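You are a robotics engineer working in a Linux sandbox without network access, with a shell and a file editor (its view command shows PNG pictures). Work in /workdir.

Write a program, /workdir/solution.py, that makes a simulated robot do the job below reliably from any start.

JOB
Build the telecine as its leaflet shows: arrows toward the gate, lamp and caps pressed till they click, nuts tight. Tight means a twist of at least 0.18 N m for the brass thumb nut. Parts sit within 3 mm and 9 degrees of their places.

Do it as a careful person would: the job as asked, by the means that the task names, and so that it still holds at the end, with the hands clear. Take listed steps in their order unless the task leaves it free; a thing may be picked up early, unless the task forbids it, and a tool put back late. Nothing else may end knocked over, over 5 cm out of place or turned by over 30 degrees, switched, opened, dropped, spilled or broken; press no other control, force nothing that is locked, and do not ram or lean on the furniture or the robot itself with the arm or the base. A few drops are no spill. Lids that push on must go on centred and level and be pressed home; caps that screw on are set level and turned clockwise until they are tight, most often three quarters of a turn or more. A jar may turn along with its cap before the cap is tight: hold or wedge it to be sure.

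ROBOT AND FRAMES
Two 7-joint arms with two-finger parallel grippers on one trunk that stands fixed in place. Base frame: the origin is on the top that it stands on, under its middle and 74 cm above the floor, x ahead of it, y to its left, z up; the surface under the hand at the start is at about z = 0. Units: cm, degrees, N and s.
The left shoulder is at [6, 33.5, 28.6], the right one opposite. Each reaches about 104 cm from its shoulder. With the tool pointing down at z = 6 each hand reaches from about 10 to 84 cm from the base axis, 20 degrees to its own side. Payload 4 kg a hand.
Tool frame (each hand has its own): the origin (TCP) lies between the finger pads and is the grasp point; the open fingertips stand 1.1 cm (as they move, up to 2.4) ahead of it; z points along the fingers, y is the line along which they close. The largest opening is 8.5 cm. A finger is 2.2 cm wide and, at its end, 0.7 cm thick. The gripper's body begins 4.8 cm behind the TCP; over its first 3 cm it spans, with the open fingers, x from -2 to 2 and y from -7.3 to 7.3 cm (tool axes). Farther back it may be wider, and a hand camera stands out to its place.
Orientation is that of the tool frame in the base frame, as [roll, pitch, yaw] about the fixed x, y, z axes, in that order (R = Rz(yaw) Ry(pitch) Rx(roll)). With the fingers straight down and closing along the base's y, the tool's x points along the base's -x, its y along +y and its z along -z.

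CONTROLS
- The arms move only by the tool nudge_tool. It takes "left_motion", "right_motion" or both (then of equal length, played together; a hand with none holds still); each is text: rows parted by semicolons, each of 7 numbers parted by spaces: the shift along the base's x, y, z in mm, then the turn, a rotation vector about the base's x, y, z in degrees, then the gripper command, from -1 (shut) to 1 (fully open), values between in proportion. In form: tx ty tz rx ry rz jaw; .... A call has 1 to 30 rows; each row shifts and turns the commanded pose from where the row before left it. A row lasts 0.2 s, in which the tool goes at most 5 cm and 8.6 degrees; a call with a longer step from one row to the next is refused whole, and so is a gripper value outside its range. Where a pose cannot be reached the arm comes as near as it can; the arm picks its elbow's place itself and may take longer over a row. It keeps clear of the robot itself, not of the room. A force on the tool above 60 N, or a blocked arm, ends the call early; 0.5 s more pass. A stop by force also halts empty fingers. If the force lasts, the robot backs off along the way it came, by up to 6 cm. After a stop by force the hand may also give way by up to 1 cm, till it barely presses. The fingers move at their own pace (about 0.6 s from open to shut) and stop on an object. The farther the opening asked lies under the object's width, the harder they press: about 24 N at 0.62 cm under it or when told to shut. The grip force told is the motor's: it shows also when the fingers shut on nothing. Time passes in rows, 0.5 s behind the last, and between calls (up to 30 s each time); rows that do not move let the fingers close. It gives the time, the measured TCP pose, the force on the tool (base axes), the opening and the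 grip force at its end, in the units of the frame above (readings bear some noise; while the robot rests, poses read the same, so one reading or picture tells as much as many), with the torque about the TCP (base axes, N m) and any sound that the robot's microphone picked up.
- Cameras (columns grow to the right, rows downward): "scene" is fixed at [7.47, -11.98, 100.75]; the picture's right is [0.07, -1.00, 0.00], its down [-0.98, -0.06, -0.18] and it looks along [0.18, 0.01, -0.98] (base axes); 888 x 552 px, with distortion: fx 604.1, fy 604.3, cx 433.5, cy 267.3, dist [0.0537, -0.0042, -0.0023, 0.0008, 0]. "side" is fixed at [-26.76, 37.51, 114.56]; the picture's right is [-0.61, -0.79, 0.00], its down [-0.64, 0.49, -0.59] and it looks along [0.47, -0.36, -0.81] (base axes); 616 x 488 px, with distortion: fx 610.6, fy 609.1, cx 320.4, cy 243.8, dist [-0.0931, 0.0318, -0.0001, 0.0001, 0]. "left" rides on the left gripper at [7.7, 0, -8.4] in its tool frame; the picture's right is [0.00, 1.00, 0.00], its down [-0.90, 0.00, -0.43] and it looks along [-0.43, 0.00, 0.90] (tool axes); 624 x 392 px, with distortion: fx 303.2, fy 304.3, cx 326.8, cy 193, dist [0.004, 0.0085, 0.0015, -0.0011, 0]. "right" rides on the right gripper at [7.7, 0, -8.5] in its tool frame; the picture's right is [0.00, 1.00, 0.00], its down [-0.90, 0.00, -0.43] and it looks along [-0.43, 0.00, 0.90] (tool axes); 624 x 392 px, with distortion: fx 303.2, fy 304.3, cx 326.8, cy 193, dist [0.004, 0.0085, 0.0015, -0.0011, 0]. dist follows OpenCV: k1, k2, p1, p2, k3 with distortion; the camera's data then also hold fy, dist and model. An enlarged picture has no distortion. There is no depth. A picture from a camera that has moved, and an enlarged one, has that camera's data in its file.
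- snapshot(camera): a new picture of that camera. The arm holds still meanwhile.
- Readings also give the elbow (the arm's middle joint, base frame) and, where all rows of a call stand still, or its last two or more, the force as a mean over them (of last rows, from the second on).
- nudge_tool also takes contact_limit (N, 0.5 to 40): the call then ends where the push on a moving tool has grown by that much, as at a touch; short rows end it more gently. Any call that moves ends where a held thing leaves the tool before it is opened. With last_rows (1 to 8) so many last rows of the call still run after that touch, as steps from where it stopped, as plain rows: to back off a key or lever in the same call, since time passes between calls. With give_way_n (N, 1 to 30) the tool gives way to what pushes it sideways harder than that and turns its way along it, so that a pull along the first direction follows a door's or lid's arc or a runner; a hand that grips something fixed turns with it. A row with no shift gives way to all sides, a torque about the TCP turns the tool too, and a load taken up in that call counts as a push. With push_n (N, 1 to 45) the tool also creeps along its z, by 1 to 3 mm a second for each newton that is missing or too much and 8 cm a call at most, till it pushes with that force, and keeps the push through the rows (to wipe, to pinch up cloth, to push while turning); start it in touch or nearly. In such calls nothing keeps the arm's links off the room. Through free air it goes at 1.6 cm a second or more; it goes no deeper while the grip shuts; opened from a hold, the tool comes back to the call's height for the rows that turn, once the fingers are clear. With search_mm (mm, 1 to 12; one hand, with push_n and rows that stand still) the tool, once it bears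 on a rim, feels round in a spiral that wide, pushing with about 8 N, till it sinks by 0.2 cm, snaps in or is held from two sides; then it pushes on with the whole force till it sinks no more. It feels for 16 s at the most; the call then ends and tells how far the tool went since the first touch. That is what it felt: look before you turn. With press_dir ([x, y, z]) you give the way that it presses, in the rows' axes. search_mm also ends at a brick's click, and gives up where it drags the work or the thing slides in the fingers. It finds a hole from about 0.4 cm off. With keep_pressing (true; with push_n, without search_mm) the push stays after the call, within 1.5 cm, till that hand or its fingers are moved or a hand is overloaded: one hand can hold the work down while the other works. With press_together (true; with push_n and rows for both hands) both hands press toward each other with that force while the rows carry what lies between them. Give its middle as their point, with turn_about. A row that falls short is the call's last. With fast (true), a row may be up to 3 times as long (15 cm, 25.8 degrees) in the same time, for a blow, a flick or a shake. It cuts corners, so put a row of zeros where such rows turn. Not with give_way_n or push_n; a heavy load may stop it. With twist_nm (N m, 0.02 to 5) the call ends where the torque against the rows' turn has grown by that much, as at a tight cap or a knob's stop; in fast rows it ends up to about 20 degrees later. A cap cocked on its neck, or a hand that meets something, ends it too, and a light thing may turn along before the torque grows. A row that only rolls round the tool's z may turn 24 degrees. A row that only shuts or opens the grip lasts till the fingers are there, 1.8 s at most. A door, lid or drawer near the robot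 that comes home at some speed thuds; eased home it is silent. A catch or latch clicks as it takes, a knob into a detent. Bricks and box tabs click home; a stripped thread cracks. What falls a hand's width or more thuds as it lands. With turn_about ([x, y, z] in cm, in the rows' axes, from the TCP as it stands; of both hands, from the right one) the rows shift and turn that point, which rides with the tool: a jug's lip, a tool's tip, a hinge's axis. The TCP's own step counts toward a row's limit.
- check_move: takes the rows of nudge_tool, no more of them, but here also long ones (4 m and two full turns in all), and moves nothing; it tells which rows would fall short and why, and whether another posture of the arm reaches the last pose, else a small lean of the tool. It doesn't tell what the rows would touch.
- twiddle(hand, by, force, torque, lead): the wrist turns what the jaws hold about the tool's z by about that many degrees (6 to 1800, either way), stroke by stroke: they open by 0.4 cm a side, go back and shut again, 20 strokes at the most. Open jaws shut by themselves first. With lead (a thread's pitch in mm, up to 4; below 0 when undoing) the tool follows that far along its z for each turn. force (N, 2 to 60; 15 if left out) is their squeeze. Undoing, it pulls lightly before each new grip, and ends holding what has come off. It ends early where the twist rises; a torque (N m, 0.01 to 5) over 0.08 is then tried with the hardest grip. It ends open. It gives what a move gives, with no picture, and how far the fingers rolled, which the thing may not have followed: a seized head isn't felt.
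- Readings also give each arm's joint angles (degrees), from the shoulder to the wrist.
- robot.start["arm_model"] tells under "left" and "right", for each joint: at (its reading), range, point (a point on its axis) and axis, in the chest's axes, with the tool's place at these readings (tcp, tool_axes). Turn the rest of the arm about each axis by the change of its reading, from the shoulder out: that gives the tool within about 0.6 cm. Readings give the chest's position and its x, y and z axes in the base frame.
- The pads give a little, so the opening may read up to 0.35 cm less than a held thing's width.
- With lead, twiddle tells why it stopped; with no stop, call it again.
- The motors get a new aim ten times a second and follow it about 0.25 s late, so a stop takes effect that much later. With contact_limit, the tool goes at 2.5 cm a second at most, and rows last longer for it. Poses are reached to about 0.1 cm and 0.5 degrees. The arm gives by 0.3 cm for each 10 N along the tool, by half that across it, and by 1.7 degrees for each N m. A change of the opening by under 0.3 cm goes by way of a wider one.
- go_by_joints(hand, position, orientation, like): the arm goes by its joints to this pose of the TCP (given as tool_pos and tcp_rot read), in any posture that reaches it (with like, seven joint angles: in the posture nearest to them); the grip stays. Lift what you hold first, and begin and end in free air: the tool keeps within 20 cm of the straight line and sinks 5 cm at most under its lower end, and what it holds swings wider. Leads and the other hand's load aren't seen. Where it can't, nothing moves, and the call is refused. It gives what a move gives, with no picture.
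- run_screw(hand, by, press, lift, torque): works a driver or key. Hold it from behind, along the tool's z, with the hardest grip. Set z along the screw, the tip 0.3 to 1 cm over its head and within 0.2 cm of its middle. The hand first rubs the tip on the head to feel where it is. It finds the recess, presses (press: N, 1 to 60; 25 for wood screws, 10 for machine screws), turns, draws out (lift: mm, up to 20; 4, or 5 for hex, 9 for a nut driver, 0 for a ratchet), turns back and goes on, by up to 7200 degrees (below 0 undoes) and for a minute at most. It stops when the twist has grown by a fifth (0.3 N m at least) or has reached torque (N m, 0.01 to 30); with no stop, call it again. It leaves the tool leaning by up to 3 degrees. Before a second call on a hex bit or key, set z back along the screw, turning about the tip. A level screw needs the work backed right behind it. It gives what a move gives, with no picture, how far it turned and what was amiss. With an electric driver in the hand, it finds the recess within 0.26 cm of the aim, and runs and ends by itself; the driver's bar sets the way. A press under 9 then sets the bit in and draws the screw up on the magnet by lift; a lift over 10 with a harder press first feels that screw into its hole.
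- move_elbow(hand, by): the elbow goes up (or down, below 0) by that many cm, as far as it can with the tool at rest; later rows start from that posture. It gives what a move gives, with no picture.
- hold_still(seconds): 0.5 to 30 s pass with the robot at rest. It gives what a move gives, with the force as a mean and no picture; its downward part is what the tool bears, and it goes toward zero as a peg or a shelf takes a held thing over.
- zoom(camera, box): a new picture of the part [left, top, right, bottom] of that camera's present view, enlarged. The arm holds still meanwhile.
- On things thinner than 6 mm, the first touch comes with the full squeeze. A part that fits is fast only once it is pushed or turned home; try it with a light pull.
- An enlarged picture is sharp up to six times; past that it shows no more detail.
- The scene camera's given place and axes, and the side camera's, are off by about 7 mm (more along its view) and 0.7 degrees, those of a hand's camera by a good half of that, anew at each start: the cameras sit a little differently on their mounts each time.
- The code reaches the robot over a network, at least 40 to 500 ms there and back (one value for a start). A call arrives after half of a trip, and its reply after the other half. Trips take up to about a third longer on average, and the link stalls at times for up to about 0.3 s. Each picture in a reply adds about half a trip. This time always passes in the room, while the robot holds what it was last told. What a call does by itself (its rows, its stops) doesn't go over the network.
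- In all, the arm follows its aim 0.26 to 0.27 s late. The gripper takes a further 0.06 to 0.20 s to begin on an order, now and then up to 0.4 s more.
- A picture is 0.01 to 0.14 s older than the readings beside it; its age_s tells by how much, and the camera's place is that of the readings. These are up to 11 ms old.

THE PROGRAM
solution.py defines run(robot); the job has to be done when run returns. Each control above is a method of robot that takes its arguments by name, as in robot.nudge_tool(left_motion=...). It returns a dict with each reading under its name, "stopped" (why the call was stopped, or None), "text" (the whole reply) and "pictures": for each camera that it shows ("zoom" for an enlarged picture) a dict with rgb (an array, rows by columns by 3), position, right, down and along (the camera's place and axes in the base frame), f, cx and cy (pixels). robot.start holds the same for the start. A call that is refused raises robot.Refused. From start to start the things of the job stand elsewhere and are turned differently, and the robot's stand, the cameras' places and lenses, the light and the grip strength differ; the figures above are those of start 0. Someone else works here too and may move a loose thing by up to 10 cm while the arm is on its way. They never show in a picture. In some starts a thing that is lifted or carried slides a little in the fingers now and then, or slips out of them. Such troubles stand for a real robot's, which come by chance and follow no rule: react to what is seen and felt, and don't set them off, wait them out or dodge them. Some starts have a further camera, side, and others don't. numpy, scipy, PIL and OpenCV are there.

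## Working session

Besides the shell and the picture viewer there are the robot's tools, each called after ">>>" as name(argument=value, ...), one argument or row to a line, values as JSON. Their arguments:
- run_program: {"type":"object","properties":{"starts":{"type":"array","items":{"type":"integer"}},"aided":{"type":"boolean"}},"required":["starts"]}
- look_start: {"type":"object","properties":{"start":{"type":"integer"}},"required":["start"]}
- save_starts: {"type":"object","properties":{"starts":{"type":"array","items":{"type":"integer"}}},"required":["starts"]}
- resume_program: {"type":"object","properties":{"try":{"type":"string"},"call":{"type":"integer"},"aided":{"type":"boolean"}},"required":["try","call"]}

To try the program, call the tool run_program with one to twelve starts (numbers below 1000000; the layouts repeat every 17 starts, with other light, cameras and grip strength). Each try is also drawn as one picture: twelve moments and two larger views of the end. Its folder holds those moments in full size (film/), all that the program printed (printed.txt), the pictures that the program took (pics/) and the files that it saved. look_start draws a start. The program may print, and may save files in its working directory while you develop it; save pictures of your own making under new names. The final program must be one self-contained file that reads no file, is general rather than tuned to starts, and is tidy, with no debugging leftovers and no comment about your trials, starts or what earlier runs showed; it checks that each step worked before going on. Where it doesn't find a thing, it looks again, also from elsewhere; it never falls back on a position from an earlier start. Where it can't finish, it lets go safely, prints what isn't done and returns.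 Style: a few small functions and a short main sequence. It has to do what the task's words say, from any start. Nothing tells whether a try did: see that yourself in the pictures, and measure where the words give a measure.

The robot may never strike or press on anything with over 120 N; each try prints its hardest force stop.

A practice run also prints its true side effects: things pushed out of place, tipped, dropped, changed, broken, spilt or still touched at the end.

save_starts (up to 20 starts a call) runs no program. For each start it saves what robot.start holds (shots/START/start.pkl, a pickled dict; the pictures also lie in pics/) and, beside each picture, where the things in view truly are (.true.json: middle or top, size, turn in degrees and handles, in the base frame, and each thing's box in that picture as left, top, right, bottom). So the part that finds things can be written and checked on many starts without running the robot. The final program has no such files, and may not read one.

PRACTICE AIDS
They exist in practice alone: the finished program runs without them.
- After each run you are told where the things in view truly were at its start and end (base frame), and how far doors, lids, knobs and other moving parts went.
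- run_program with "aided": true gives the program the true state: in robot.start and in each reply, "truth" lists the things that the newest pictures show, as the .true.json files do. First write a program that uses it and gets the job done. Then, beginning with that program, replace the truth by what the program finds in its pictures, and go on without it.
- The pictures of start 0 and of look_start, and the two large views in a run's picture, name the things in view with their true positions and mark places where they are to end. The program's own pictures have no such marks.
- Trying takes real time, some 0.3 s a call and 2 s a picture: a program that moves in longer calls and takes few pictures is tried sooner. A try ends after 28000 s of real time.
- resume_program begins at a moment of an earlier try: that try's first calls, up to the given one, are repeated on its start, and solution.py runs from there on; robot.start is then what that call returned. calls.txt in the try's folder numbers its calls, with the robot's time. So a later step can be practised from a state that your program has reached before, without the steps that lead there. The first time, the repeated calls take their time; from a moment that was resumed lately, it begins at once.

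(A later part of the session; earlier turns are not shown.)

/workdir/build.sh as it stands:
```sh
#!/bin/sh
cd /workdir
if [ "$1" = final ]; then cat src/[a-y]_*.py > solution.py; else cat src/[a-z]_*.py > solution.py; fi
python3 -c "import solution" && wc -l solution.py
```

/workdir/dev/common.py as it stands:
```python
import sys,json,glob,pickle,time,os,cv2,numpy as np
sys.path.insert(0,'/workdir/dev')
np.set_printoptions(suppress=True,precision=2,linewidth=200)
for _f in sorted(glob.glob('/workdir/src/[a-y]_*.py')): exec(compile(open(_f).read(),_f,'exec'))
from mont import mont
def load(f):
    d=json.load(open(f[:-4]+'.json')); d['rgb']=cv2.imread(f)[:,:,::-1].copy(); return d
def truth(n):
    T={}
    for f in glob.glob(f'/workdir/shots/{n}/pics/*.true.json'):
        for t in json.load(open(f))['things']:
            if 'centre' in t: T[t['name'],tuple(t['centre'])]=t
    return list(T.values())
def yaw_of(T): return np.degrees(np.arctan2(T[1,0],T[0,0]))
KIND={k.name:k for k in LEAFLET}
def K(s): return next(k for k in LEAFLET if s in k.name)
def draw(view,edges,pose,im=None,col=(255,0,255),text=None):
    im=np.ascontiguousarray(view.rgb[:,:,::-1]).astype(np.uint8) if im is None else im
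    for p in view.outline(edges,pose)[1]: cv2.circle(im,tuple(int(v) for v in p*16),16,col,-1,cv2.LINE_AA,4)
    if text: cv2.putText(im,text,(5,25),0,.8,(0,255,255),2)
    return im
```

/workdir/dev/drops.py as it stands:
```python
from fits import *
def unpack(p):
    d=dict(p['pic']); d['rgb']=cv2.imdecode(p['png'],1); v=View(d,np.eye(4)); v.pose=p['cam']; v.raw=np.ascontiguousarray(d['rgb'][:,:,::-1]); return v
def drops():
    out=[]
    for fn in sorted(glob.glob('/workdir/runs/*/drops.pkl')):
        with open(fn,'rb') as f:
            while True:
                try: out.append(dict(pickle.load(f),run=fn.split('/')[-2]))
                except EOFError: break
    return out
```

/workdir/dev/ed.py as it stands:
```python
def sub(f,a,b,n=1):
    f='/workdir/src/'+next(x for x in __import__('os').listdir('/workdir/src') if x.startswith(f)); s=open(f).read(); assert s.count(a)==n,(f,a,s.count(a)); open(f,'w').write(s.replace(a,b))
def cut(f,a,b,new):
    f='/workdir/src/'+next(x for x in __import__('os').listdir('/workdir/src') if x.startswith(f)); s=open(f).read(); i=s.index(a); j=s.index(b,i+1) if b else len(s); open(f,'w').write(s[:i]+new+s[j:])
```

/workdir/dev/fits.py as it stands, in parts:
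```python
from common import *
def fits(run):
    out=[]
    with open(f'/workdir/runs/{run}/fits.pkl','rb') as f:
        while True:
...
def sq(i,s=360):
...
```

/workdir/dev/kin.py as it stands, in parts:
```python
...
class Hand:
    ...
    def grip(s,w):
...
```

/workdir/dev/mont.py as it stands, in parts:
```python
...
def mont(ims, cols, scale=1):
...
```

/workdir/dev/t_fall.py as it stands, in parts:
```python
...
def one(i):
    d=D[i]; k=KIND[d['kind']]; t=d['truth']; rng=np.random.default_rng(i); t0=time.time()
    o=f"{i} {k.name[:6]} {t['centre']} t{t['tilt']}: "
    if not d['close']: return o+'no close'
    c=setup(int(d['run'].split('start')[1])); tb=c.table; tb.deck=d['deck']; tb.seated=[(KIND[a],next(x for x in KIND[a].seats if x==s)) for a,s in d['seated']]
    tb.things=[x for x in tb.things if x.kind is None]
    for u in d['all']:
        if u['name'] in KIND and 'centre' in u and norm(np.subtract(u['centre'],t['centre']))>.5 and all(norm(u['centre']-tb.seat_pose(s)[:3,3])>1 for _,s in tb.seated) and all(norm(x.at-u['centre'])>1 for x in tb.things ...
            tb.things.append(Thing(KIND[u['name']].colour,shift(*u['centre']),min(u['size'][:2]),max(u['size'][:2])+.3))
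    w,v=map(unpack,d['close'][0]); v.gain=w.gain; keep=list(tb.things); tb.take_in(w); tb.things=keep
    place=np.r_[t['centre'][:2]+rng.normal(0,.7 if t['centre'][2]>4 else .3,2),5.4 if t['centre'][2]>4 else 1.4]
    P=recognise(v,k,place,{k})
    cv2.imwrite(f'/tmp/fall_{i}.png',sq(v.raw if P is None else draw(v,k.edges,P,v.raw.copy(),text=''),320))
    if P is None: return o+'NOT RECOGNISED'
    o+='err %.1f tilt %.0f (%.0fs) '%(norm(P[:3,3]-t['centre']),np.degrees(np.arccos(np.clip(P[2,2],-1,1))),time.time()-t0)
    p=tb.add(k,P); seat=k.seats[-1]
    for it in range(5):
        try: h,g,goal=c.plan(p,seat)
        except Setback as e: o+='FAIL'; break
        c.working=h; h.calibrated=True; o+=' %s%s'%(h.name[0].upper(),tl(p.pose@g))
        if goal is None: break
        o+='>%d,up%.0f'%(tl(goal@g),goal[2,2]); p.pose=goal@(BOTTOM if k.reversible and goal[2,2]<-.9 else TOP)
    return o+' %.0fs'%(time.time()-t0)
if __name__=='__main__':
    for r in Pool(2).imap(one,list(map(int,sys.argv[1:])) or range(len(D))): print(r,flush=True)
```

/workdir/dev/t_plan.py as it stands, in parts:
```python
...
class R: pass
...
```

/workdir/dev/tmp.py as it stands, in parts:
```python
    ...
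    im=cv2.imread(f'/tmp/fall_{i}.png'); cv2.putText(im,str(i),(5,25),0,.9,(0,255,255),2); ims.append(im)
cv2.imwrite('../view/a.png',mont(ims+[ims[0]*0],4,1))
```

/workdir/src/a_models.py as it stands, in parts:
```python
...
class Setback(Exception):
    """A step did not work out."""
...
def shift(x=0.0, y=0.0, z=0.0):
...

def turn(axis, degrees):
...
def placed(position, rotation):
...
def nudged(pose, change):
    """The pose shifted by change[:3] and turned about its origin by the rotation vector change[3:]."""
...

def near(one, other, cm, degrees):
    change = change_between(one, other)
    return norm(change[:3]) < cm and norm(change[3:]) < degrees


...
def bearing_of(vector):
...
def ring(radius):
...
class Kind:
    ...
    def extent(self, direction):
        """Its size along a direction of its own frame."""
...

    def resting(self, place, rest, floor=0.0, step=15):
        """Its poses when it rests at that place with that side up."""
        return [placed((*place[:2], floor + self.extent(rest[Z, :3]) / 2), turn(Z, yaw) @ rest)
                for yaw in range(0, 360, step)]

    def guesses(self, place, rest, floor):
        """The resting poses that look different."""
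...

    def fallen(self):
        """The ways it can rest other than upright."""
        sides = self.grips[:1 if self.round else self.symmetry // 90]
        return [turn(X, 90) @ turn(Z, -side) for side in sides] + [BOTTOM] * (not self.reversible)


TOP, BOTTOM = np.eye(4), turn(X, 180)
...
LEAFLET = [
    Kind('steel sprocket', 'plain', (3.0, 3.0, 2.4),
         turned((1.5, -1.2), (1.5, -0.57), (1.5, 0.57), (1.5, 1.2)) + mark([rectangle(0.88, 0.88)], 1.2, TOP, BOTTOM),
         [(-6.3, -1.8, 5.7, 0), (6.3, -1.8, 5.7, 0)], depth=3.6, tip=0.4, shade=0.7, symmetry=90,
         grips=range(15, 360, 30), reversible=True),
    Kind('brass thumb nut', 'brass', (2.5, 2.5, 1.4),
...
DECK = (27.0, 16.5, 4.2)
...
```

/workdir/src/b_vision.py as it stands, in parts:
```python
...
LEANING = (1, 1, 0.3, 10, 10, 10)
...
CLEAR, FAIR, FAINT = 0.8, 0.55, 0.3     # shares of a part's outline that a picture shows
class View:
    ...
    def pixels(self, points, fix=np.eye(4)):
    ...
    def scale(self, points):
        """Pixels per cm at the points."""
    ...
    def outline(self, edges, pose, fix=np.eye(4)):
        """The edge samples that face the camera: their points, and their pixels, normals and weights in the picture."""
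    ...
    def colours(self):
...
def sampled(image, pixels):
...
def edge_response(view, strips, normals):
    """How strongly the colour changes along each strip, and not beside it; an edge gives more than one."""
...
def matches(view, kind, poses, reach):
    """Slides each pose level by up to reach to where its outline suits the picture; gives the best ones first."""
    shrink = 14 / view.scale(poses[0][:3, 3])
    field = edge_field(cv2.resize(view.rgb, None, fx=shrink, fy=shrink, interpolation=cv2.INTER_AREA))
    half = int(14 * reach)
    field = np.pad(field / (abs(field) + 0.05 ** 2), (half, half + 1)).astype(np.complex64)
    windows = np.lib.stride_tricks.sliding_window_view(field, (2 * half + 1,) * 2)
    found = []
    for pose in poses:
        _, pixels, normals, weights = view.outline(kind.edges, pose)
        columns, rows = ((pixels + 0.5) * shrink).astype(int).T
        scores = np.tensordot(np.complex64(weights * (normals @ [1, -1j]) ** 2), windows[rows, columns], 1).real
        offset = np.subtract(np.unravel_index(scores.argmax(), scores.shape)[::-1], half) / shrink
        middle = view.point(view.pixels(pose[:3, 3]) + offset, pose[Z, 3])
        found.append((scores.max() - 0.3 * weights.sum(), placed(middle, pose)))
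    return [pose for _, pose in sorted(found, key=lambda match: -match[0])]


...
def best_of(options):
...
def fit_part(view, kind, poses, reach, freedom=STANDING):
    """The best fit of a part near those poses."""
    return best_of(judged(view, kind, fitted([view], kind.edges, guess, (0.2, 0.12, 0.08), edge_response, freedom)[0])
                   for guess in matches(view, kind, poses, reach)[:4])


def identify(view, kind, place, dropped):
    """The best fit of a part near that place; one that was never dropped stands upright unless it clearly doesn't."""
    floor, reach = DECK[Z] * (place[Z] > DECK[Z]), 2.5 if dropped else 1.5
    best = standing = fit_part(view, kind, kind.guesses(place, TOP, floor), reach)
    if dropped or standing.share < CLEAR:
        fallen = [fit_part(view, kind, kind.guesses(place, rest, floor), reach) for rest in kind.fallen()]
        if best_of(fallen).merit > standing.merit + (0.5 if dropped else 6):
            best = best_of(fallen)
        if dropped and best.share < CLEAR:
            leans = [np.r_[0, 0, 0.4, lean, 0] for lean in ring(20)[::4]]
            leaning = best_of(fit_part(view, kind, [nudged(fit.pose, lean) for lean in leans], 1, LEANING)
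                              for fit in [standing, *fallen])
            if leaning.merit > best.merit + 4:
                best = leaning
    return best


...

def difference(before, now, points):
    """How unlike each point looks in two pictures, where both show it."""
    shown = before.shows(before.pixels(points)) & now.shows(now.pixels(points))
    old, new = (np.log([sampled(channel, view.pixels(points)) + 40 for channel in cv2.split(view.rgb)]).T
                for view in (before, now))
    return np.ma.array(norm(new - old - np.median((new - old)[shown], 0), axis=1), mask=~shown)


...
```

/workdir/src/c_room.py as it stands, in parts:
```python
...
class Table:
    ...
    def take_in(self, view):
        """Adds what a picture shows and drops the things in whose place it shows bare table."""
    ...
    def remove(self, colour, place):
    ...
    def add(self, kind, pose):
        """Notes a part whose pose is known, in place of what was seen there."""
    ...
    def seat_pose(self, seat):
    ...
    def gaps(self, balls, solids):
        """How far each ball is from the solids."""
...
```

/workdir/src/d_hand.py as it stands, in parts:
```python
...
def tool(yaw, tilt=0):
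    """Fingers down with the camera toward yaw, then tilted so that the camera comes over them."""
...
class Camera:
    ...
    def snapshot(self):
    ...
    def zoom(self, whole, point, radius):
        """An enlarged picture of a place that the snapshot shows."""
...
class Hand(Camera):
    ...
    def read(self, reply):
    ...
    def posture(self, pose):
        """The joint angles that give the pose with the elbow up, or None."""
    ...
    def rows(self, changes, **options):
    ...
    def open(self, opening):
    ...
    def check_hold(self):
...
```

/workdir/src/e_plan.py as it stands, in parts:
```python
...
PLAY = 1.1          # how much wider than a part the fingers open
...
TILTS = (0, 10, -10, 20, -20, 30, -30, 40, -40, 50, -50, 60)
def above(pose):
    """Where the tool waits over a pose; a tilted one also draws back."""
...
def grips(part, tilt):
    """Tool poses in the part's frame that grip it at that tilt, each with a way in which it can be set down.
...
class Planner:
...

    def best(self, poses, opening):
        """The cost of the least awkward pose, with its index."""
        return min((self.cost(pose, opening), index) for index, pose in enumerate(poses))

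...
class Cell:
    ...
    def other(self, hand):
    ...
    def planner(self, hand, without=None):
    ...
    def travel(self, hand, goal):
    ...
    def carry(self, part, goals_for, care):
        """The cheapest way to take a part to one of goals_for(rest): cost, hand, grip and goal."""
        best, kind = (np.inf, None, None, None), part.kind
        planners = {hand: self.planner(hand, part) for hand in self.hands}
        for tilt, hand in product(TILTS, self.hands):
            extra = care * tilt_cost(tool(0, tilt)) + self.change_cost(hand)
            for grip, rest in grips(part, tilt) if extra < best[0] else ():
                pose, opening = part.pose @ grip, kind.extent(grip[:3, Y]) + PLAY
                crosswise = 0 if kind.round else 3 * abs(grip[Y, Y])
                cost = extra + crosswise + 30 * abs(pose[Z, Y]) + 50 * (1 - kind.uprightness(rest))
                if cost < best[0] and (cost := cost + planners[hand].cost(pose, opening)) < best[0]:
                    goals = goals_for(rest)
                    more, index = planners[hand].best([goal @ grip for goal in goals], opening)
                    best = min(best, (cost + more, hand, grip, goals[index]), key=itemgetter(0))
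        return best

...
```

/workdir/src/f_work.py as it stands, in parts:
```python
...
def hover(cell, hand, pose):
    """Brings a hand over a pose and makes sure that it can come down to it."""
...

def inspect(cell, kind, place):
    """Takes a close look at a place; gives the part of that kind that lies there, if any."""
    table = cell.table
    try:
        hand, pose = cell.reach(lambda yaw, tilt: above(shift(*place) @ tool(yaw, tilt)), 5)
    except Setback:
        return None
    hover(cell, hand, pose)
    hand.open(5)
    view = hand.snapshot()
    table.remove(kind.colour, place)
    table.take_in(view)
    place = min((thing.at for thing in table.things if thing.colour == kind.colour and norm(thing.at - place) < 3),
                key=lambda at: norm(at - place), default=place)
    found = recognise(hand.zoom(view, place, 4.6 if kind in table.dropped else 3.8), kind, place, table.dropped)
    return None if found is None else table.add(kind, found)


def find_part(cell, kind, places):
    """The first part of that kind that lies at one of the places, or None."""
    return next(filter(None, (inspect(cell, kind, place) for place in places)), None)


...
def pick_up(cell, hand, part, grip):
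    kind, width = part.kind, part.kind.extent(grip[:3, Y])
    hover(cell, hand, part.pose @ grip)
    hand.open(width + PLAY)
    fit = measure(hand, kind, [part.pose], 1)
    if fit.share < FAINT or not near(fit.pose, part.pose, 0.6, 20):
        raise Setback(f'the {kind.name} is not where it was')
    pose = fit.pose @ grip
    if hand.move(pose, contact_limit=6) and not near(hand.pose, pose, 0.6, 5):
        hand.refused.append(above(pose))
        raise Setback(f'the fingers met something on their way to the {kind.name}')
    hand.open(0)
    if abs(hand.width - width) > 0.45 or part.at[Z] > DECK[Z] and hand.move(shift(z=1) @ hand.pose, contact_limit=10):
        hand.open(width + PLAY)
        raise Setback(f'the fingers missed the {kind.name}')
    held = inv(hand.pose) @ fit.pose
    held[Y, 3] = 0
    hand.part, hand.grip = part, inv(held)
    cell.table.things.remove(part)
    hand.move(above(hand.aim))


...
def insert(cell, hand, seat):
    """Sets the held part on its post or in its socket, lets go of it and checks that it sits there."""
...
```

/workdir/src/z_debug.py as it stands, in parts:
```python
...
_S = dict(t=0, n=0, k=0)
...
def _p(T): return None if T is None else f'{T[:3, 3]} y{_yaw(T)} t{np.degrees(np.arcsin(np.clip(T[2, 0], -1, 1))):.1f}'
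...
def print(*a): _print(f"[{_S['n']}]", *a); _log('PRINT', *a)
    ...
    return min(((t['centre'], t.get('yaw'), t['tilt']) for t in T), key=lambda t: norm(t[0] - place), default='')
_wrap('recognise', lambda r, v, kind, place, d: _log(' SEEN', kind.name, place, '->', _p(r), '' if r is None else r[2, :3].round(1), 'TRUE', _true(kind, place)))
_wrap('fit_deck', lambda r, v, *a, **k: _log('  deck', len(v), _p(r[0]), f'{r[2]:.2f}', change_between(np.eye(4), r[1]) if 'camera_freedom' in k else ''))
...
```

View /workdir/view/a.png

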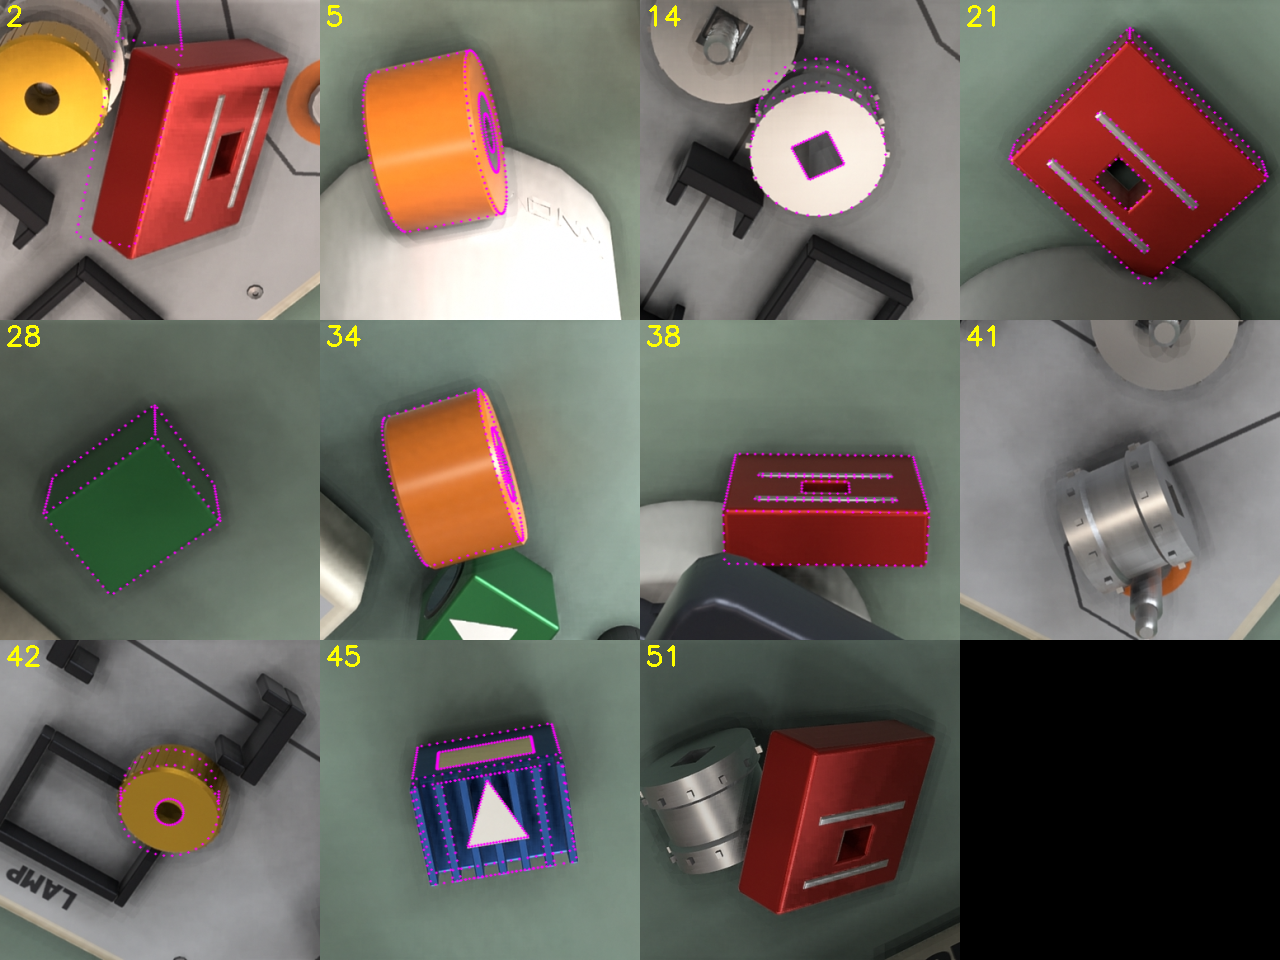

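```bash
cd /workdir && python3 - <<'E'
s=open('dev/t_fall.py').read()
s=s.replace("except Setback as e: o+='FAIL'; break","""except Setback as e:
            o+='FAIL'; R=[]
            for h in c.hands:
                pl=c.planner(h,p)
                for ti in TILTS:
                    for g,r in grips(p,ti):
                        Q=[h.posture(x) for x in np.linspace(p.pose@g,above(p.pose@g),4)]
                        if all(q is not None for q in Q):
                            G=np.min([[x.min() for x in pl.gaps(q,k.extent(g[:3,Y])+PLAY)] for q in Q],0); R.append((np.minimum(G-(.1,.4,-1),0).sum(),h.name[0],ti,g[:3,1].round(1),round(r[2,2]),G))
            for r in sorted(R,key=lambda r:-r[0])[:3]: o+='\\n    '+' '.join(map(str,r[1:]))
            break""")
open('dev/t_fall.py','w').write(s)
E
OMP_NUM_THREADS=1 OPENBLAS_NUM_THREADS=1 timeout 570 python3 dev/t_fall.py 5 14 21 28 34 38 45
```

```text
5 orange [11.1, -29.7, 1.8] t90: err 0.2 tilt 90 (4s) FAIL
    l 60 [ 0.  0. -1.] 0 [ 0.82  0.36 16.92]
    l -50 [0. 0. 1.] 0 [ 0.2   0.28 16.86]
    l 50 [ 0.  0. -1.] 0 [ 0.85  0.28 16.86] 8s
14 steel  [32.3, -12.7, 5.4] t180: err 0.1 tilt 0 (4s) FAIL
    l 40 [-1.   0.3  0. ] 1 [-0.05 14.46 15.07]
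    r -40 [ 1.  -0.3  0. ] 1 [-0.05 11.3  15.56]
    r 40 [-1.   0.3  0. ] 1 [-0.05 13.   15.56] 8s
21 red fi [-1.4, -7.5, 0.7] t90: err 0.1 tilt 90 (3s) FAIL
    l 10 [0. 1. 0.] 0 [ 0.9  -0.86 -0.08]
    l -10 [-0. -1.  0.] 0 [ 0.9  -0.86 -0.81]
    r 0 [-0. -1.  0.] 0 [ 0.84 -0.94  0.36] 5s
28 green  [44.0, -11.1, 1.3] t90: err 0.1 tilt 90 (3s) FAIL
    l 0 [0. 1. 0.] 0 [ 0.73 23.65  0.17]
    l 0 [-0. -1.  0.] 0 [ 0.73 23.65  6.31]
    l 10 [0. 1. 0.] 0 [ 0.79 22.17  2.62] 10s
34 orange [42.8, -16.4, 1.9] t90: err 0.2 tilt 90 (3s) FAIL
    l 50 [ 0.  0. -1.] 0 [ 0.07 28.53  0.42]
    l -50 [0. 0. 1.] 0 [ 0.07 28.53  0.42]
    r -40 [0. 0. 1.] 0 [-0.11 26.26  2.39] 8s
38 red fi [6.5, -0.2, 2.0] t180: err 0.1 tilt 180 (3s) FAIL
    r 50 [-0. -1.  0.] 0 [ 0.9  -0.82  0.37]
    r 40 [-0. -1.  0.] 0 [ 0.95 -0.84  0.35]
    r -30 [0. 1. 0.] 0 [ 0.18 -0.88  0.3 ] 5s
45 blue l [14.2, 10.7, 1.6] t0: err 0.0 tilt 0 (4s) FAIL
    l 10 [1. 0. 0.] 1 [1.78 6.6  9.96]
    l 10 [-0. -1.  0.] 1 [1.73 5.11 8.41]
    l -10 [0. 1. 0.] 1 [1.73 3.94 7.4 ] 7s
```

```bash
cd /workdir/dev && cat > t_side.py <<'E'
from drops import *
D=drops(); ims=[]
for i in map(int,sys.argv[1:]):
    d=D[i]; k=KIND[d['kind']]; t=d['truth']
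    for w,z in d['close']:
        w,v=unpack(w),unpack(z); v.gain=w.gain; c=np.array(t['centre']); fl=4.2*(c[2]>4)
        f=fit_part(v,k,k.guesses(c,k.fallen()[0],fl),.3); g=identify(v,k,c+(.7,-.5,0),True)
        print(i,'near %.1f %.2f'%f[:2],'free %.1f %.2f'%g[:2],'err %.1f up %.1f'%(norm(g.pose[:3,3]-c),g.pose[2,2]))
        im=v.raw.copy(); _,px,nm,wt=v.outline(k.edges,f.pose)
        st=edge_response(v,px[:,None]+nm[:,None]*v.scale(c)*np.linspace(-.05,.05,5)[:,None],nm).max(1)
        for p,s in zip(px,st): cv2.circle(im,tuple(int(a*16) for a in p),24,(0,255,0) if s>1 else (0,0,255),-1,cv2.LINE_AA,4)
        m=v.pixels(c).astype(int); h=int(2.6*v.scale(c)); im=cv2.copyMakeBorder(im,h,h,h,h,0)[m[1]:m[1]+2*h,m[0]:m[0]+2*h]
        ims.append(cv2.resize(im,(380,380),interpolation=cv2.INTER_AREA))
cv2.imwrite('../view/a.png',mont(ims+[ims[0]*0]*(-len(ims)%4),4,1))
E
python3 t_side.py 8 36 41 49
```

```text
8 near 5.3 0.80 free 5.2 0.80 err 0.2 up 0.0
8 near 9.2 0.86 free 9.5 0.86 err 0.2 up 0.0
36 near 10.7 0.84 free 10.3 0.82 err 0.1 up 0.0
36 near 7.1 0.86 free 8.3 0.77 err 3.3 up 1.0
41 near -6.0 0.47 free -5.6 0.47 err 0.3 up 0.0
41 near 9.0 0.81 free 9.0 0.81 err 0.2 up 0.0
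49 near 8.3 0.81 free 8.3 0.82 err 0.1 up 0.0
49 near 4.9 0.79 free 2.2 0.66 err 0.3 up 0.0
```

View /workdir/view/a.png

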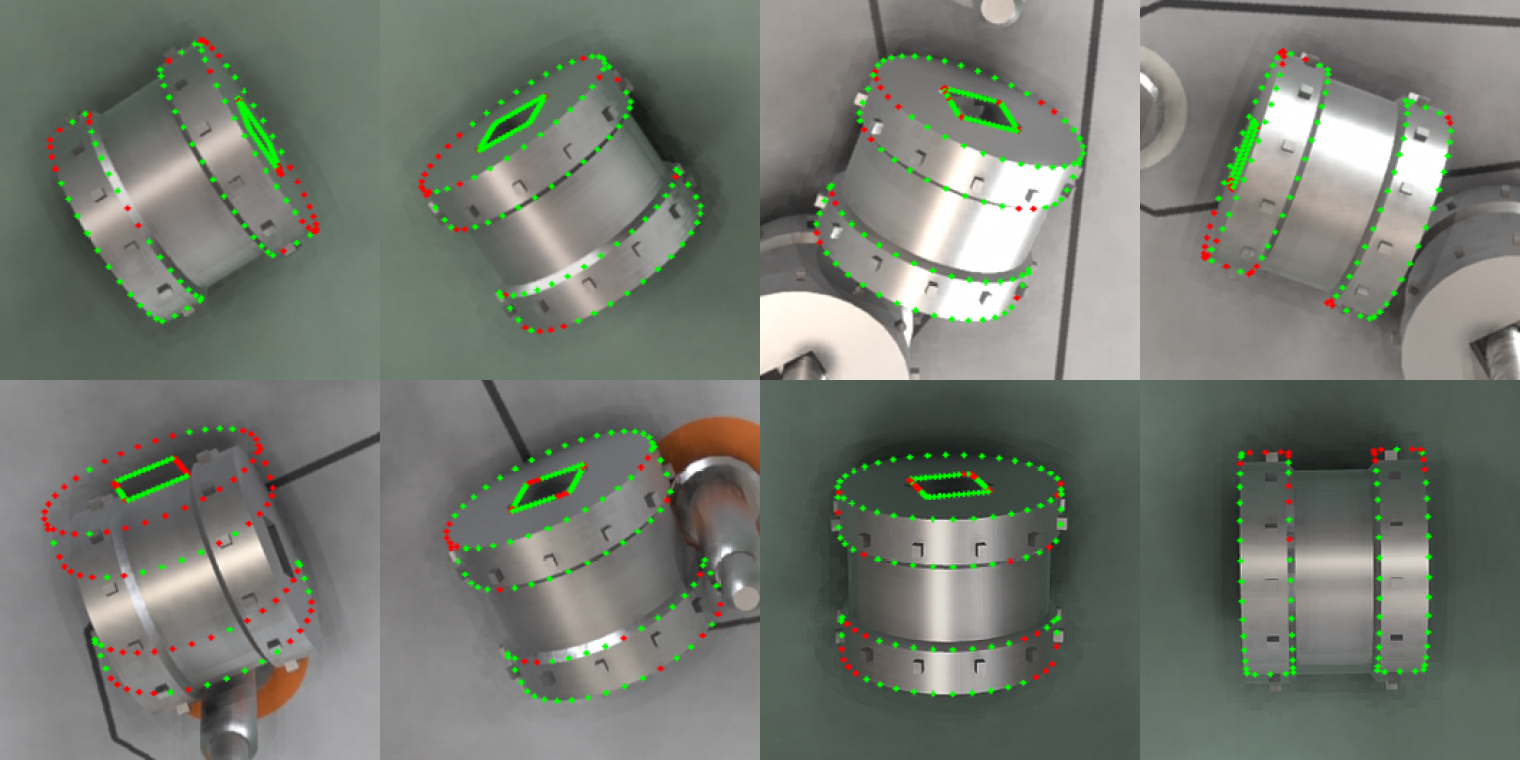

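```bash
cd /workdir/dev && cat > tmp.py <<'E'
from ed import *
cut('a','    def resting(','    def fallen(','''    def resting(self, place, rest, floor=0.0, yaws=range(0, 360, 15)):
        """Its poses when it rests at that place with that side up."""
        return [placed((*place[:2], floor + self.extent(rest[Z, :3]) / 2), turn(Z, yaw) @ rest) for yaw in yaws]

    def guesses(self, place, rest, floor):
        """The resting poses that look different."""
        period = self.symmetry if abs(rest[Z, Z]) > 0.9 else 180 if self.reversible else 360
        return self.resting(place, rest, floor, range(0, period, 10))

''')
sub('b','''    found = []
    for pose in poses:
''','''    beyond, found = norm(np.indices(windows.shape[2:]) - half, axis=0) > half, []
    for pose in poses:
''')
sub('b','''windows[rows, columns], 1).real
''','''windows[rows, columns], 1).real
        scores[beyond] = -np.inf
''')
sub('b','reach)[:4])','reach)[:6])')
cut('b','def identify(','def difference(','''def fit_leaning(view, kind, place, floor, reach):
    """The best fit of a part that may lean any way, narrowed down from rotations all round."""
    turns = Rotation.random(1500, np.random.default_rng(0)).as_rotvec(degrees=True)
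    poses = [kind.resting(place, nudged(TOP, np.r_[0, 0, 0, by]), floor + 0.2, [0])[0] for by in turns]
    for part in (0.13, 0.05):
        poses = [nudged(pose, np.r_[0, 0, 0, part * by]) for pose in matches(view, kind, poses, reach)[:12]
                 for by in turns[:25]]
    return fit_part(view, kind, poses, 1, LEANING)


def identify(view, kind, place, dropped):
    """The best fit of a part near that place; one that was never dropped stands upright unless it clearly doesn't."""
    floor, reach = DECK[Z] * (place[Z] > DECK[Z]), 2.4 if dropped else 1.8
    best = fit_part(view, kind, kind.guesses(place, TOP, floor), reach)
    if dropped or best.share < CLEAR:
        fallen = best_of(fit_part(view, kind, kind.guesses(place, rest, floor), reach) for rest in kind.fallen())
        best = fallen if fallen.merit > best.merit + (0.5 if dropped else 6) else best
    if dropped and (best.share < CLEAR or floor):
        leaning = fit_leaning(view, kind, place, floor, reach)
        best = leaning if leaning.merit > best.merit + 4 else best
    return best


def recognise(view, kind, place, dropped):
    """The fit of a part of that kind near the place, or None where none fits or one of another kind fits better."""
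    fit = identify(view, kind, place, kind in dropped)
    rivals = (identify(view, other, place, other in dropped) for other in LEAFLET
              if other.colour == kind.colour and other is not kind and fit.share < CLEAR)
    if fit.share < FAIR or any(rival.merit > fit.merit and near(rival.pose, fit.pose, 1.5) for rival in rivals):
        return None
    return fit


''')
sub('a','def near(one, other, cm, degrees):','def near(one, other, cm, degrees=360):')
E
python3 tmp.py; cat > t_rec.py <<'E'
from drops import *
from multiprocessing import Pool
D=drops()
def one(i):
    d=D[i]; k=KIND[d['kind']]; t=d['truth']; rng=np.random.default_rng(i); o=[]; bad=False
    for j,(w,z) in enumerate(d['close']):
        w,v=unpack(w),unpack(z); v.gain=w.gain; t0=time.time()
        place=np.r_[t['centre'][:2]+rng.normal(0,.7 if t['centre'][2]>4 else .3,2),5.4 if t['centre'][2]>4 else 1.4]
        f=identify(v,k,place,True); e=norm(f.pose[:3,3]-t['centre']); tl=np.degrees(np.arccos(np.clip(f.pose[2,2],-1,1)))
        dt=min(abs(tl-t['tilt']),abs(180-tl-t['tilt']) if k.reversible else 999)
        bad|=e>.35 or dt>8 or f.share<.8 or t['tilt'] not in (0,90,180)
        o.append('[%.0f %.2f e%.1f t%.0f %.0fs]'%(f.merit,f.share,e,tl,time.time()-t0))
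        cv2.imwrite(f'/tmp/rec_{i}_{j}.png',sq(draw(v,k.edges,f.pose,v.raw.copy()),320))
    return bad and f"{i} {k.name[:6]} z{t['centre'][2]} t{t['tilt']} "+' '.join(o)
if __name__=='__main__':
    for r in Pool(2).imap(one,list(map(int,sys.argv[1:])) or range(len(D))):
        if r: print(r,flush=True)
E
export OMP_NUM_THREADS=1 OPENBLAS_NUM_THREADS=1; time timeout 570 python3 t_rec.py
```

```text
2 red fi z6.0 t45 [33 0.98 e0.0 t45 4s] [33 0.99 e0.0 t44 5s]
4 blue l z1.2 t90 [11 0.94 e0.1 t90 3s] [13 0.78 e0.0 t90 6s] [13 0.96 e0.1 t90 2s]
6 black  z5.0 t180 [4 0.72 e0.0 t180 3s] [12 0.91 e0.0 t180 3s]
26 steel  z5.9 t21 [16 0.90 e0.1 t22 3s] [15 0.95 e0.2 t14 3s]
38 red fi z2.0 t180 [27 0.95 e0.1 t180 1s] [-3 0.51 e2.6 t90 4s] [2 0.64 e0.1 t0 4s]
41 steel  z5.7 t90 [-3 0.43 e0.1 t90 4s] [9 0.81 e0.2 t90 3s]
42 brass  z5.7 t20 [14 0.97 e0.2 t15 3s] [14 0.96 e0.2 t20 3s]
real	1m51.219s
user	3m23.159s
sys	0m0.616s
```

```bash
cd /workdir/dev && cat > tmp.py <<'E'
from ed import *
cut('f','def inspect(','def find_part(','''def close_look(cell, kind, place, heading, spread):
    """Fits a part of that kind to a picture from over the place, with the camera toward about that heading."""
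    table = cell.table
    try:
        hand, pose = cell.reach(lambda yaw, tilt: above(shift(*place) @ tool(heading + spread * yaw / 360, tilt)), 5)
    except Setback:
        return None
    hover(cell, hand, pose)
    hand.open(5)
    view = hand.snapshot()
    table.remove(kind.colour, place)
    table.take_in(view)
    place = min((thing.at for thing in table.things if thing.colour == kind.colour and norm(thing.at - place) < 3),
                key=lambda at: norm(at - place), default=place)
    if sampled(view.colours[0], view.pixels(place + np.insert(ring(1), Z, 0, 1))).all():
        return None
    fit = recognise(hand.zoom(view, place, 4.6 if kind in table.dropped else 3.8), kind, place, table.dropped)
    return None if fit and any(near(fit.pose, table.seat_pose(seat), 1.2) for _, seat in table.seated) else fit


def inspect(cell, kind, place):
    """The part of that kind that lies at the place, or None; one that may have fallen gets up to three looks."""
    fits = [close_look(cell, kind, place, 0, 360)]
    heading = bearing_of(cell.working.pose[:3, X])
    for aside in (60, -120):
        if kind in cell.table.dropped and not any(fit and fit.share > CLEAR for fit in fits):
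            fits.append(close_look(cell, kind, place, heading + aside, 60))
    return cell.table.add(kind, best_of(filter(None, fits)).pose) if any(fits) else None


''')
sub('e','''    def best(self, poses, opening):''','''    def approach(self, pose, width):
        """The cost of coming down around a part of that width, and the opening for it, narrow only if it must be."""
        cost = self.cost(pose, width + PLAY)
        return (cost, width + PLAY) if cost < np.inf else (self.cost(pose, width + 0.4) + 40, width + 0.5)

    def best(self, poses, opening):''')
sub('e','''                pose, opening = part.pose @ grip, kind.extent(grip[:3, Y]) + PLAY
''','''                pose, width = part.pose @ grip, kind.extent(grip[:3, Y])
''')
sub('e','planners[hand].cost(pose, opening)) <','planners[hand].approach(pose, width)[0]) <')
sub('e','for goal in goals], opening)','for goal in goals], width + 0.8)')
sub('f','''    kind, width = part.kind, part.kind.extent(grip[:3, Y])
    hover(cell, hand, part.pose @ grip)
    hand.open(width + PLAY)
''','''    kind, width = part.kind, part.kind.extent(grip[:3, Y])
    _, opening = cell.planner(hand, part).approach(part.pose @ grip, width)
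    hover(cell, hand, part.pose @ grip)
    hand.open(opening)
''')
sub('f','''        hand.open(width + PLAY)
        raise Setback(f'the fingers missed''','''        hand.open(opening)
        raise Setback(f'the fingers missed''')
sub('z',"_p(r), '' if r is None else r[2, :3].round(1)","*([_p(r.pose), r.pose[2, :3].round(1), '%.1f %.2f' % r[:2]] if r else [None])")
E
python3 tmp.py; cat > x_inject.py <<'E'

_pick = pick_up
def pick_up(cell, hand, part, grip):
    rng = _S.setdefault('rng', np.random.default_rng(int(abs(cell.robot.start['left_tool_pos'][0]) * 1000)))
    _pick(cell, hand, part, grip)
    if rng.random() < .2 and _S['k'] < 4:
        _S['k'] += 1
        seat = next(s for s in part.kind.seats if (part.kind, s) not in cell.table.seated)
        f = max(0, rng.uniform(-.4, 1)); at = hand.pose[:3, 3] * (1 - f) + f * np.r_[cell.table.seat_pose(seat)[:2, 3], 15]
        pose = placed(at, hand.pose)
        if cell.planner(hand).cost(pose, 5) < np.inf: cell.travel(hand, pose)
        d = np.r_[rng.normal(0, .5, 2), 0, rng.normal(0, 2, 3)].clip(-4, 4)
        hand.part = None; hand.opening = hand.width + 1.5; hand.rows([d] * 2); hand.aim = hand.pose
        print('INJECT', part.kind.name, hand.pose[:3, 3].round())
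        hand.open(0); hand.part = part; hand.check_hold()
E
cd ..; ./build.sh; timeout 300 python3 dev/t_plan.py 0 3 9 10 12
```

```text
1444 solution.py
0 12s stee:L(8) stee:L(8) bras:L(5) bras:L(9) red:L(7) gree:R(12) blue:R(7) oran:R(5) oran:L-10(21) blac:L(5) blac:L(16) whit:L(7) whit:L(11)
3 18s stee:R(10) stee:R(6) bras:R-10(13) bras:R(8)+ red:R(9) gree:R-20(23)>[23.  4.]R(7) blue:R-50(inf)>[23.  4.]R(5) oran:R-10(11) oran:L(11) blac:R(9) blac:L(12) whit:R(10) whit:R(7)
9 17s stee:L(9) stee:L-10(11) bras:L(7) bras:L(5) red:L(7) gree:L(9) blue:L(7) oran:L-10(14) oran:L(5) blac:L(9) blac:R(12)+ whit:R(11) whit:L(9)
10 28s stee:L-20(23)>[46. 16.]L(7) stee:L(5) bras:L(8) bras:L(5) red:L(8) gree:R(10) blue:R(7) oran:R-10(9) oran:R(7) blac:R(7) blac:R-40(35)>[30. 10.]R(5) whit:R(7) whit:R(5)
12 10s stee:R-10(16) stee:R(6) bras:R-10(11) bras:R(6) red:R(8) gree:R(6) blue:R(10) oran:R-20(17) oran:R(8) blac:R-20(18) blac:R(7) whit:R(8) whit:R-20(16)
```

>>> run_program(
  starts=[3,9,11,13],
  aided=true,
)

```text
start 3: the program ran to its end; ended at 881 s after 382 calls; force stops 0; side effects: none; picture: runs/015_start3/film.png
truly, at the start (base frame, cm): telecine base middle [36.1, -16.6, 4.1], turned 89.0 degrees; white guide roller middle [24.6, 19.6, 1.2], turned -130.0 degrees; orange cleaning roller middle [24.5, -43.8, 1.2], turned 43.0 degrees; steel sprocket middle [20.4, 6.4, 1.2], turned 15.0 degrees; white guide roller middle [14.3, 15.6, 1.2], turned -48.0 degrees; orange cleaning roller middle [17.5, -21.1, 1.2], turned -5.0 degrees; steel sprocket middle [19.0, 1.0, 1.2], turned -100.0 degrees; red film gate middle [48.2, -2.8, 2.0], turned 108.0 degrees; green lens block middle [18.8, -46.7, 1.6], turned -5.0 degrees; black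 roller cap middle [35.2, -33.2, 0.8], turned 8.0 degrees; brass thumb nut middle [11.9, -9.6, 0.7], turned 52.0 degrees; black roller cap middle [20.7, -29.0, 0.8], turned 45.0 degrees; brass thumb nut middle [48.2, 10.7, 0.7], turned -137.0 degrees; blue lamp block middle [5.9, -43.5, 1.6], turned -174.0 degrees; telecine leaflet middle [62.8, -13.6, 13.3], turned -91.0 degrees; black trackball ring middle [42.0, 29.5, 0.9], turned 90.0 degrees
truly, at the end (base frame, cm): telecine base middle [36.1, -16.6, 4.1], turned 89.0 degrees; white guide roller middle [24.6, 19.6, 1.2], turned -130.0 degrees; orange cleaning roller middle [24.5, -43.8, 1.2], turned 43.0 degrees; steel sprocket middle [38.1, -10.3, 5.7], turned -2.0 degrees; white guide roller middle [14.3, 15.6, 1.2], turned -48.0 degrees; orange cleaning roller middle [17.5, -21.1, 1.2], turned -5.0 degrees; steel sprocket middle [37.7, -23.0, 5.7], turned 179.0 degrees; red film gate middle [36.1, -16.7, 6.2], turned 89.0 degrees; green lens block middle [40.6, -16.7, 5.8], turned 89.0 degrees; black roller cap middle [35.2, -33.2, 0.8], turned 8.0 degrees; brass thumb nut middle [38.1, -10.4, 7.6], turned 72.0 degrees; black roller cap middle [20.7, -29.0, 0.8], turned 45.0 degrees; brass thumb nut middle [37.8, -23.0, 7.6], turned 172.0 degrees; blue lamp block middle [5.9, -43.5, 1.6], turned -174.0 degrees; tripod pan bar middle [23.1, -81.2, 37.6], turned to 0.0 degrees (shut -30.0, open 30.0); grading console case middle [31.5, 51.0, 2.3], turned -90.0 degrees
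truly, parts that move: tripod pan bar turns from -30 (shut) to 30 (open) degrees: 0 at the start, 0 to 0 on the way, 0 at the end
[326] Setback: the right hand does not reach down there.
[332] Setback: no hand can take the blue lamp block.
[338] Setback: no hand can take the blue lamp block.
[344] Setback: no hand can take the blue lamp block.
[350] Setback: no hand can take the blue lamp block.
[356] Setback: no hand can take the blue lamp block.
[362] Setback: no hand can take the blue lamp block.
[368] Setback: no hand can take the blue lamp block.
[374] Setback: no hand can take the blue lamp block.
[380] Setback: no hand can take the blue lamp block.
[382] Not fitted: blue lamp block, orange cleaning roller, orange cleaning roller, black roller cap, black roller cap, white guide roller, white guide roller.
[382] END t 881.4 wall 1114 cpu 60

start 9: the program ran to its end; ended at 1171 s after 623 calls; force stops 0; side effects: none; picture: runs/015_start9/film.png
truly, at the start (base frame, cm): telecine base middle [18.8, -0.6, 4.1], turned -83.0 degrees; white guide roller middle [46.2, 15.0, 1.2], turned 104.0 degrees; orange cleaning roller middle [13.9, -23.5, 1.2], turned -170.0 degrees; steel sprocket middle [37.8, 4.7, 1.2], turned 155.0 degrees; white guide roller middle [44.2, 5.8, 1.2], turned 97.0 degrees; orange cleaning roller middle [32.8, -9.4, 1.2], turned -5.0 degrees; steel sprocket middle [22.1, 18.2, 1.2], turned -156.0 degrees; red film gate middle [32.6, 15.1, 2.0], turned -28.0 degrees; green lens block middle [39.4, -10.4, 1.6], turned -16.0 degrees; black roller cap middle [36.4, -20.3, 0.8], turned -166.0 degrees; brass thumb nut middle [39.1, 17.2, 0.7], turned -75.0 degrees; black roller cap middle [30.9, -33.4, 0.8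], turned -141.0 degrees; brass thumb nut middle [31.9, 9.9, 0.7], turned -75.0 degrees; blue lamp block middle [32.7, -2.8, 1.6], turned 28.0 degrees; telecine leaflet middle [61.1, -1.9, 13.3], turned -92.0 degrees; black trackball ring middle [42.0, 39.5, 0.9], turned 90.0 degrees
truly, at the end (base frame, cm): telecine base middle [18.7, -0.6, 4.1], turned -83.0 degrees; white guide roller middle [12.0, 9.9, 5.7], turned 96.0 degrees; orange cleaning roller middle [24.1, -9.6, 5.7], turned -164.0 degrees; steel sprocket middle [17.7, -7.0, 5.7], turned 97.0 degrees; white guide roller middle [14.8, -12.3, 5.7], turned 155.0 degrees; orange cleaning roller middle [21.7, 9.6, 5.7], turned 3.0 degrees; steel sprocket middle [16.1, 5.4, 5.7], turned -83.0 degrees; red film gate middle [18.7, -0.6, 6.2], turned -82.0 degrees; green lens block middle [14.3, -1.1, 5.8], turned -83.0 degrees; black roller cap middle [24.1, -9.7, 7.8], turned -156.0 degrees; brass thumb nut middle [17.7, -7.1, 7.6], turned -132.0 degrees; black roller cap middle [21.7, 9.6, 7.8], turned -70.0 degrees; brass thumb nut middle [16.2, 5.4, 7.6], turned -140.0 degrees; blue lamp block middle [23.1, 0.0, 5.8], turned -83.0 degrees; tripod pan bar middle [23.1, -71.1, 37.6], turned to 0.0 degrees (shut -30.0, open 30.0); white trackball ring middle [33.0, 39.5, 0.9], turned 90.0 degrees
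truly, parts that move: tripod pan bar turns from -30 (shut) to 30 (open) degrees: 0 at the start, 0 to 0 on the way, 0 at the end
[557] Setback: the white guide roller has slipped out.
[623] The telecine is built.
[623] END t 1171.0 wall 1521 cpu 55

start 11: the program ran to its end; ended at 1122 s after 602 calls; force stops 0; side effects: none; picture: runs/015_start11/film.png
truly, at the start (base frame, cm): telecine base middle [31.5, -3.0, 4.1], turned -90.0 degrees; white guide roller middle [12.2, 2.4, 1.2], turned -158.0 degrees; orange cleaning roller middle [46.0, -2.0, 1.2], turned 118.0 degrees; steel sprocket middle [45.9, 21.6, 1.2], turned -118.0 degrees; white guide roller middle [16.7, 18.5, 1.2], turned 179.0 degrees; orange cleaning roller middle [14.5, -3.8, 1.2], turned 102.0 degrees; steel sprocket middle [25.1, 29.2, 1.2], turned -53.0 degrees; red film gate middle [34.5, 25.0, 2.0], turned 144.0 degrees; green lens block middle [17.7, -29.5, 1.6], turned 79.0 degrees; black roller cap middle [23.9, -23.3, 0.8], turned -61.0 degrees; brass thumb nut middle [29.1, 22.6, 0.7], turned 84.0 degrees; black roller cap middle [28.3, -22.2, 0.8], turned 16.0 degrees; brass thumb nut middle [41.9, 31.1, 0.7], turned -46.0 degrees; blue lamp block middle [15.1, -11.4, 1.6], turned 145.0 degrees; telecine leaflet middle [62.0, 2.1, 13.3], turned -96.0 degrees; black trackball ring middle [42.0, 39.5, 0.9], turned 90.0 degrees
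truly, at the end (base frame, cm): telecine base middle [31.5, -3.0, 4.1], turned -90.0 degrees; white guide roller middle [26.1, 8.2, 5.7], turned -166.0 degrees; orange cleaning roller middle [35.7, -12.7, 5.7], turned 109.0 degrees; steel sprocket middle [29.7, 3.3, 5.7], turned -180.0 degrees; white guide roller middle [26.1, -14.2, 5.7], turned 154.0 degrees; orange cleaning roller middle [35.7, 6.7, 5.7], turned 136.0 degrees; steel sprocket middle [29.7, -9.3, 5.7], turned -90.0 degrees; red film gate middle [31.5, -2.9, 6.2], turned 90.0 degrees; green lens block middle [27.1, -3.0, 5.8], turned -90.0 degrees; black roller cap middle [35.7, 6.7, 7.8], turned -38.0 degrees; brass thumb nut middle [29.7, -9.3, 7.6], turned 21.0 degrees; black roller cap middle [35.7, -12.7, 7.8], turned 17.0 degrees; brass thumb nut middle [29.7, 3.3, 7.6], turned -109.0 degrees; blue lamp block middle [35.9, -3.0, 5.8], turned -90.0 degrees; tripod pan bar middle [23.1, -71.2, 37.6], turned to 0.0 degrees (shut -30.0, open 30.0); white trackball ring middle [33.0, 39.5, 0.9], turned 90.0 degrees
truly, parts that move: tripod pan bar turns from -30 (shut) to 30 (open) degrees: 0 at the start, 0 to 0 on the way, 0 at the end
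[277] Setback: the fingers missed the green lens block.
[602] The telecine is built.
[602] END t 1122.3 wall 1456 cpu 49

start 13: the program ran to its end; ended at 1229 s after 615 calls; force stops 0; side effects: none; picture: runs/015_start13/film.png
truly, at the start (base frame, cm): telecine base middle [31.5, -3.0, 4.1], turned -90.0 degrees; white guide roller middle [29.3, 28.9, 1.2], turned -12.0 degrees; orange cleaning roller middle [11.8, 1.8, 1.2], turned -159.0 degrees; steel sprocket middle [19.5, 16.2, 1.2], turned -178.0 degrees; white guide roller middle [19.1, 22.9, 1.2], turned 91.0 degrees; orange cleaning roller middle [46.1, 3.8, 1.2], turned -2.0 degrees; steel sprocket middle [44.3, 18.2, 1.2], turned -178.0 degrees; red film gate middle [43.3, -7.8, 2.0], turned 96.0 degrees; green lens block middle [46.0, -19.1, 1.6], turned 12.0 degrees; black roller cap middle [34.3, -31.0, 0.8], turned 103.0 degrees; brass thumb nut middle [19.1, 6.5, 0.7], turned -175.0 degrees; black roller cap middle [41.8, -23.7, 0.8], turned -31.0 degrees; brass thumb nut middle [35.9, 15.1, 0.7], turned -129.0 degrees; blue lamp block middle [18.3, -11.7, 1.6], turned -83.0 degrees; black trackball ring middle [42.0, 39.5, 0.9], turned 90.0 degrees; white trackball ring middle [33.0, 39.5, 0.9], turned 90.0 degrees
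truly, at the end (base frame, cm): telecine base middle [31.5, -3.0, 4.1], turned -90.0 degrees; white guide roller middle [26.1, -14.2, 5.7], turned -72.0 degrees; orange cleaning roller middle [35.7, -12.6, 5.7], turned 155.0 degrees; steel sprocket middle [29.6, 3.3, 5.7], turned 180.0 degrees; white guide roller middle [26.1, 8.3, 5.7], turned 70.0 degrees; orange cleaning roller middle [35.6, 6.7, 5.7], turned 13.0 degrees; steel sprocket middle [29.7, -9.3, 5.7], turned -178.0 degrees; red film gate middle [31.5, -3.0, 6.2], turned 90.0 degrees; green lens block middle [27.1, -3.0, 5.8], turned -90.0 degrees; black roller cap middle [35.7, 6.7, 7.8], turned 161.0 degrees; brass thumb nut middle [29.7, -9.3, 7.6], turned 158.0 degrees; black roller cap middle [35.7, -12.7, 7.8], turned -16.0 degrees; brass thumb nut middle [29.7, 3.3, 7.6], turned -165.0 degrees; blue lamp block middle [35.9, -3.0, 5.8], turned -90.0 degrees; white trackball ring middle [33.0, 39.5, 0.9], turned 90.0 degrees
[76] Setback: the fingers missed the steel sprocket.
[92] Setback: the steel sprocket has slipped out.
[615] The telecine is built.
[615] END t 1228.5 wall 1531 cpu 45
```

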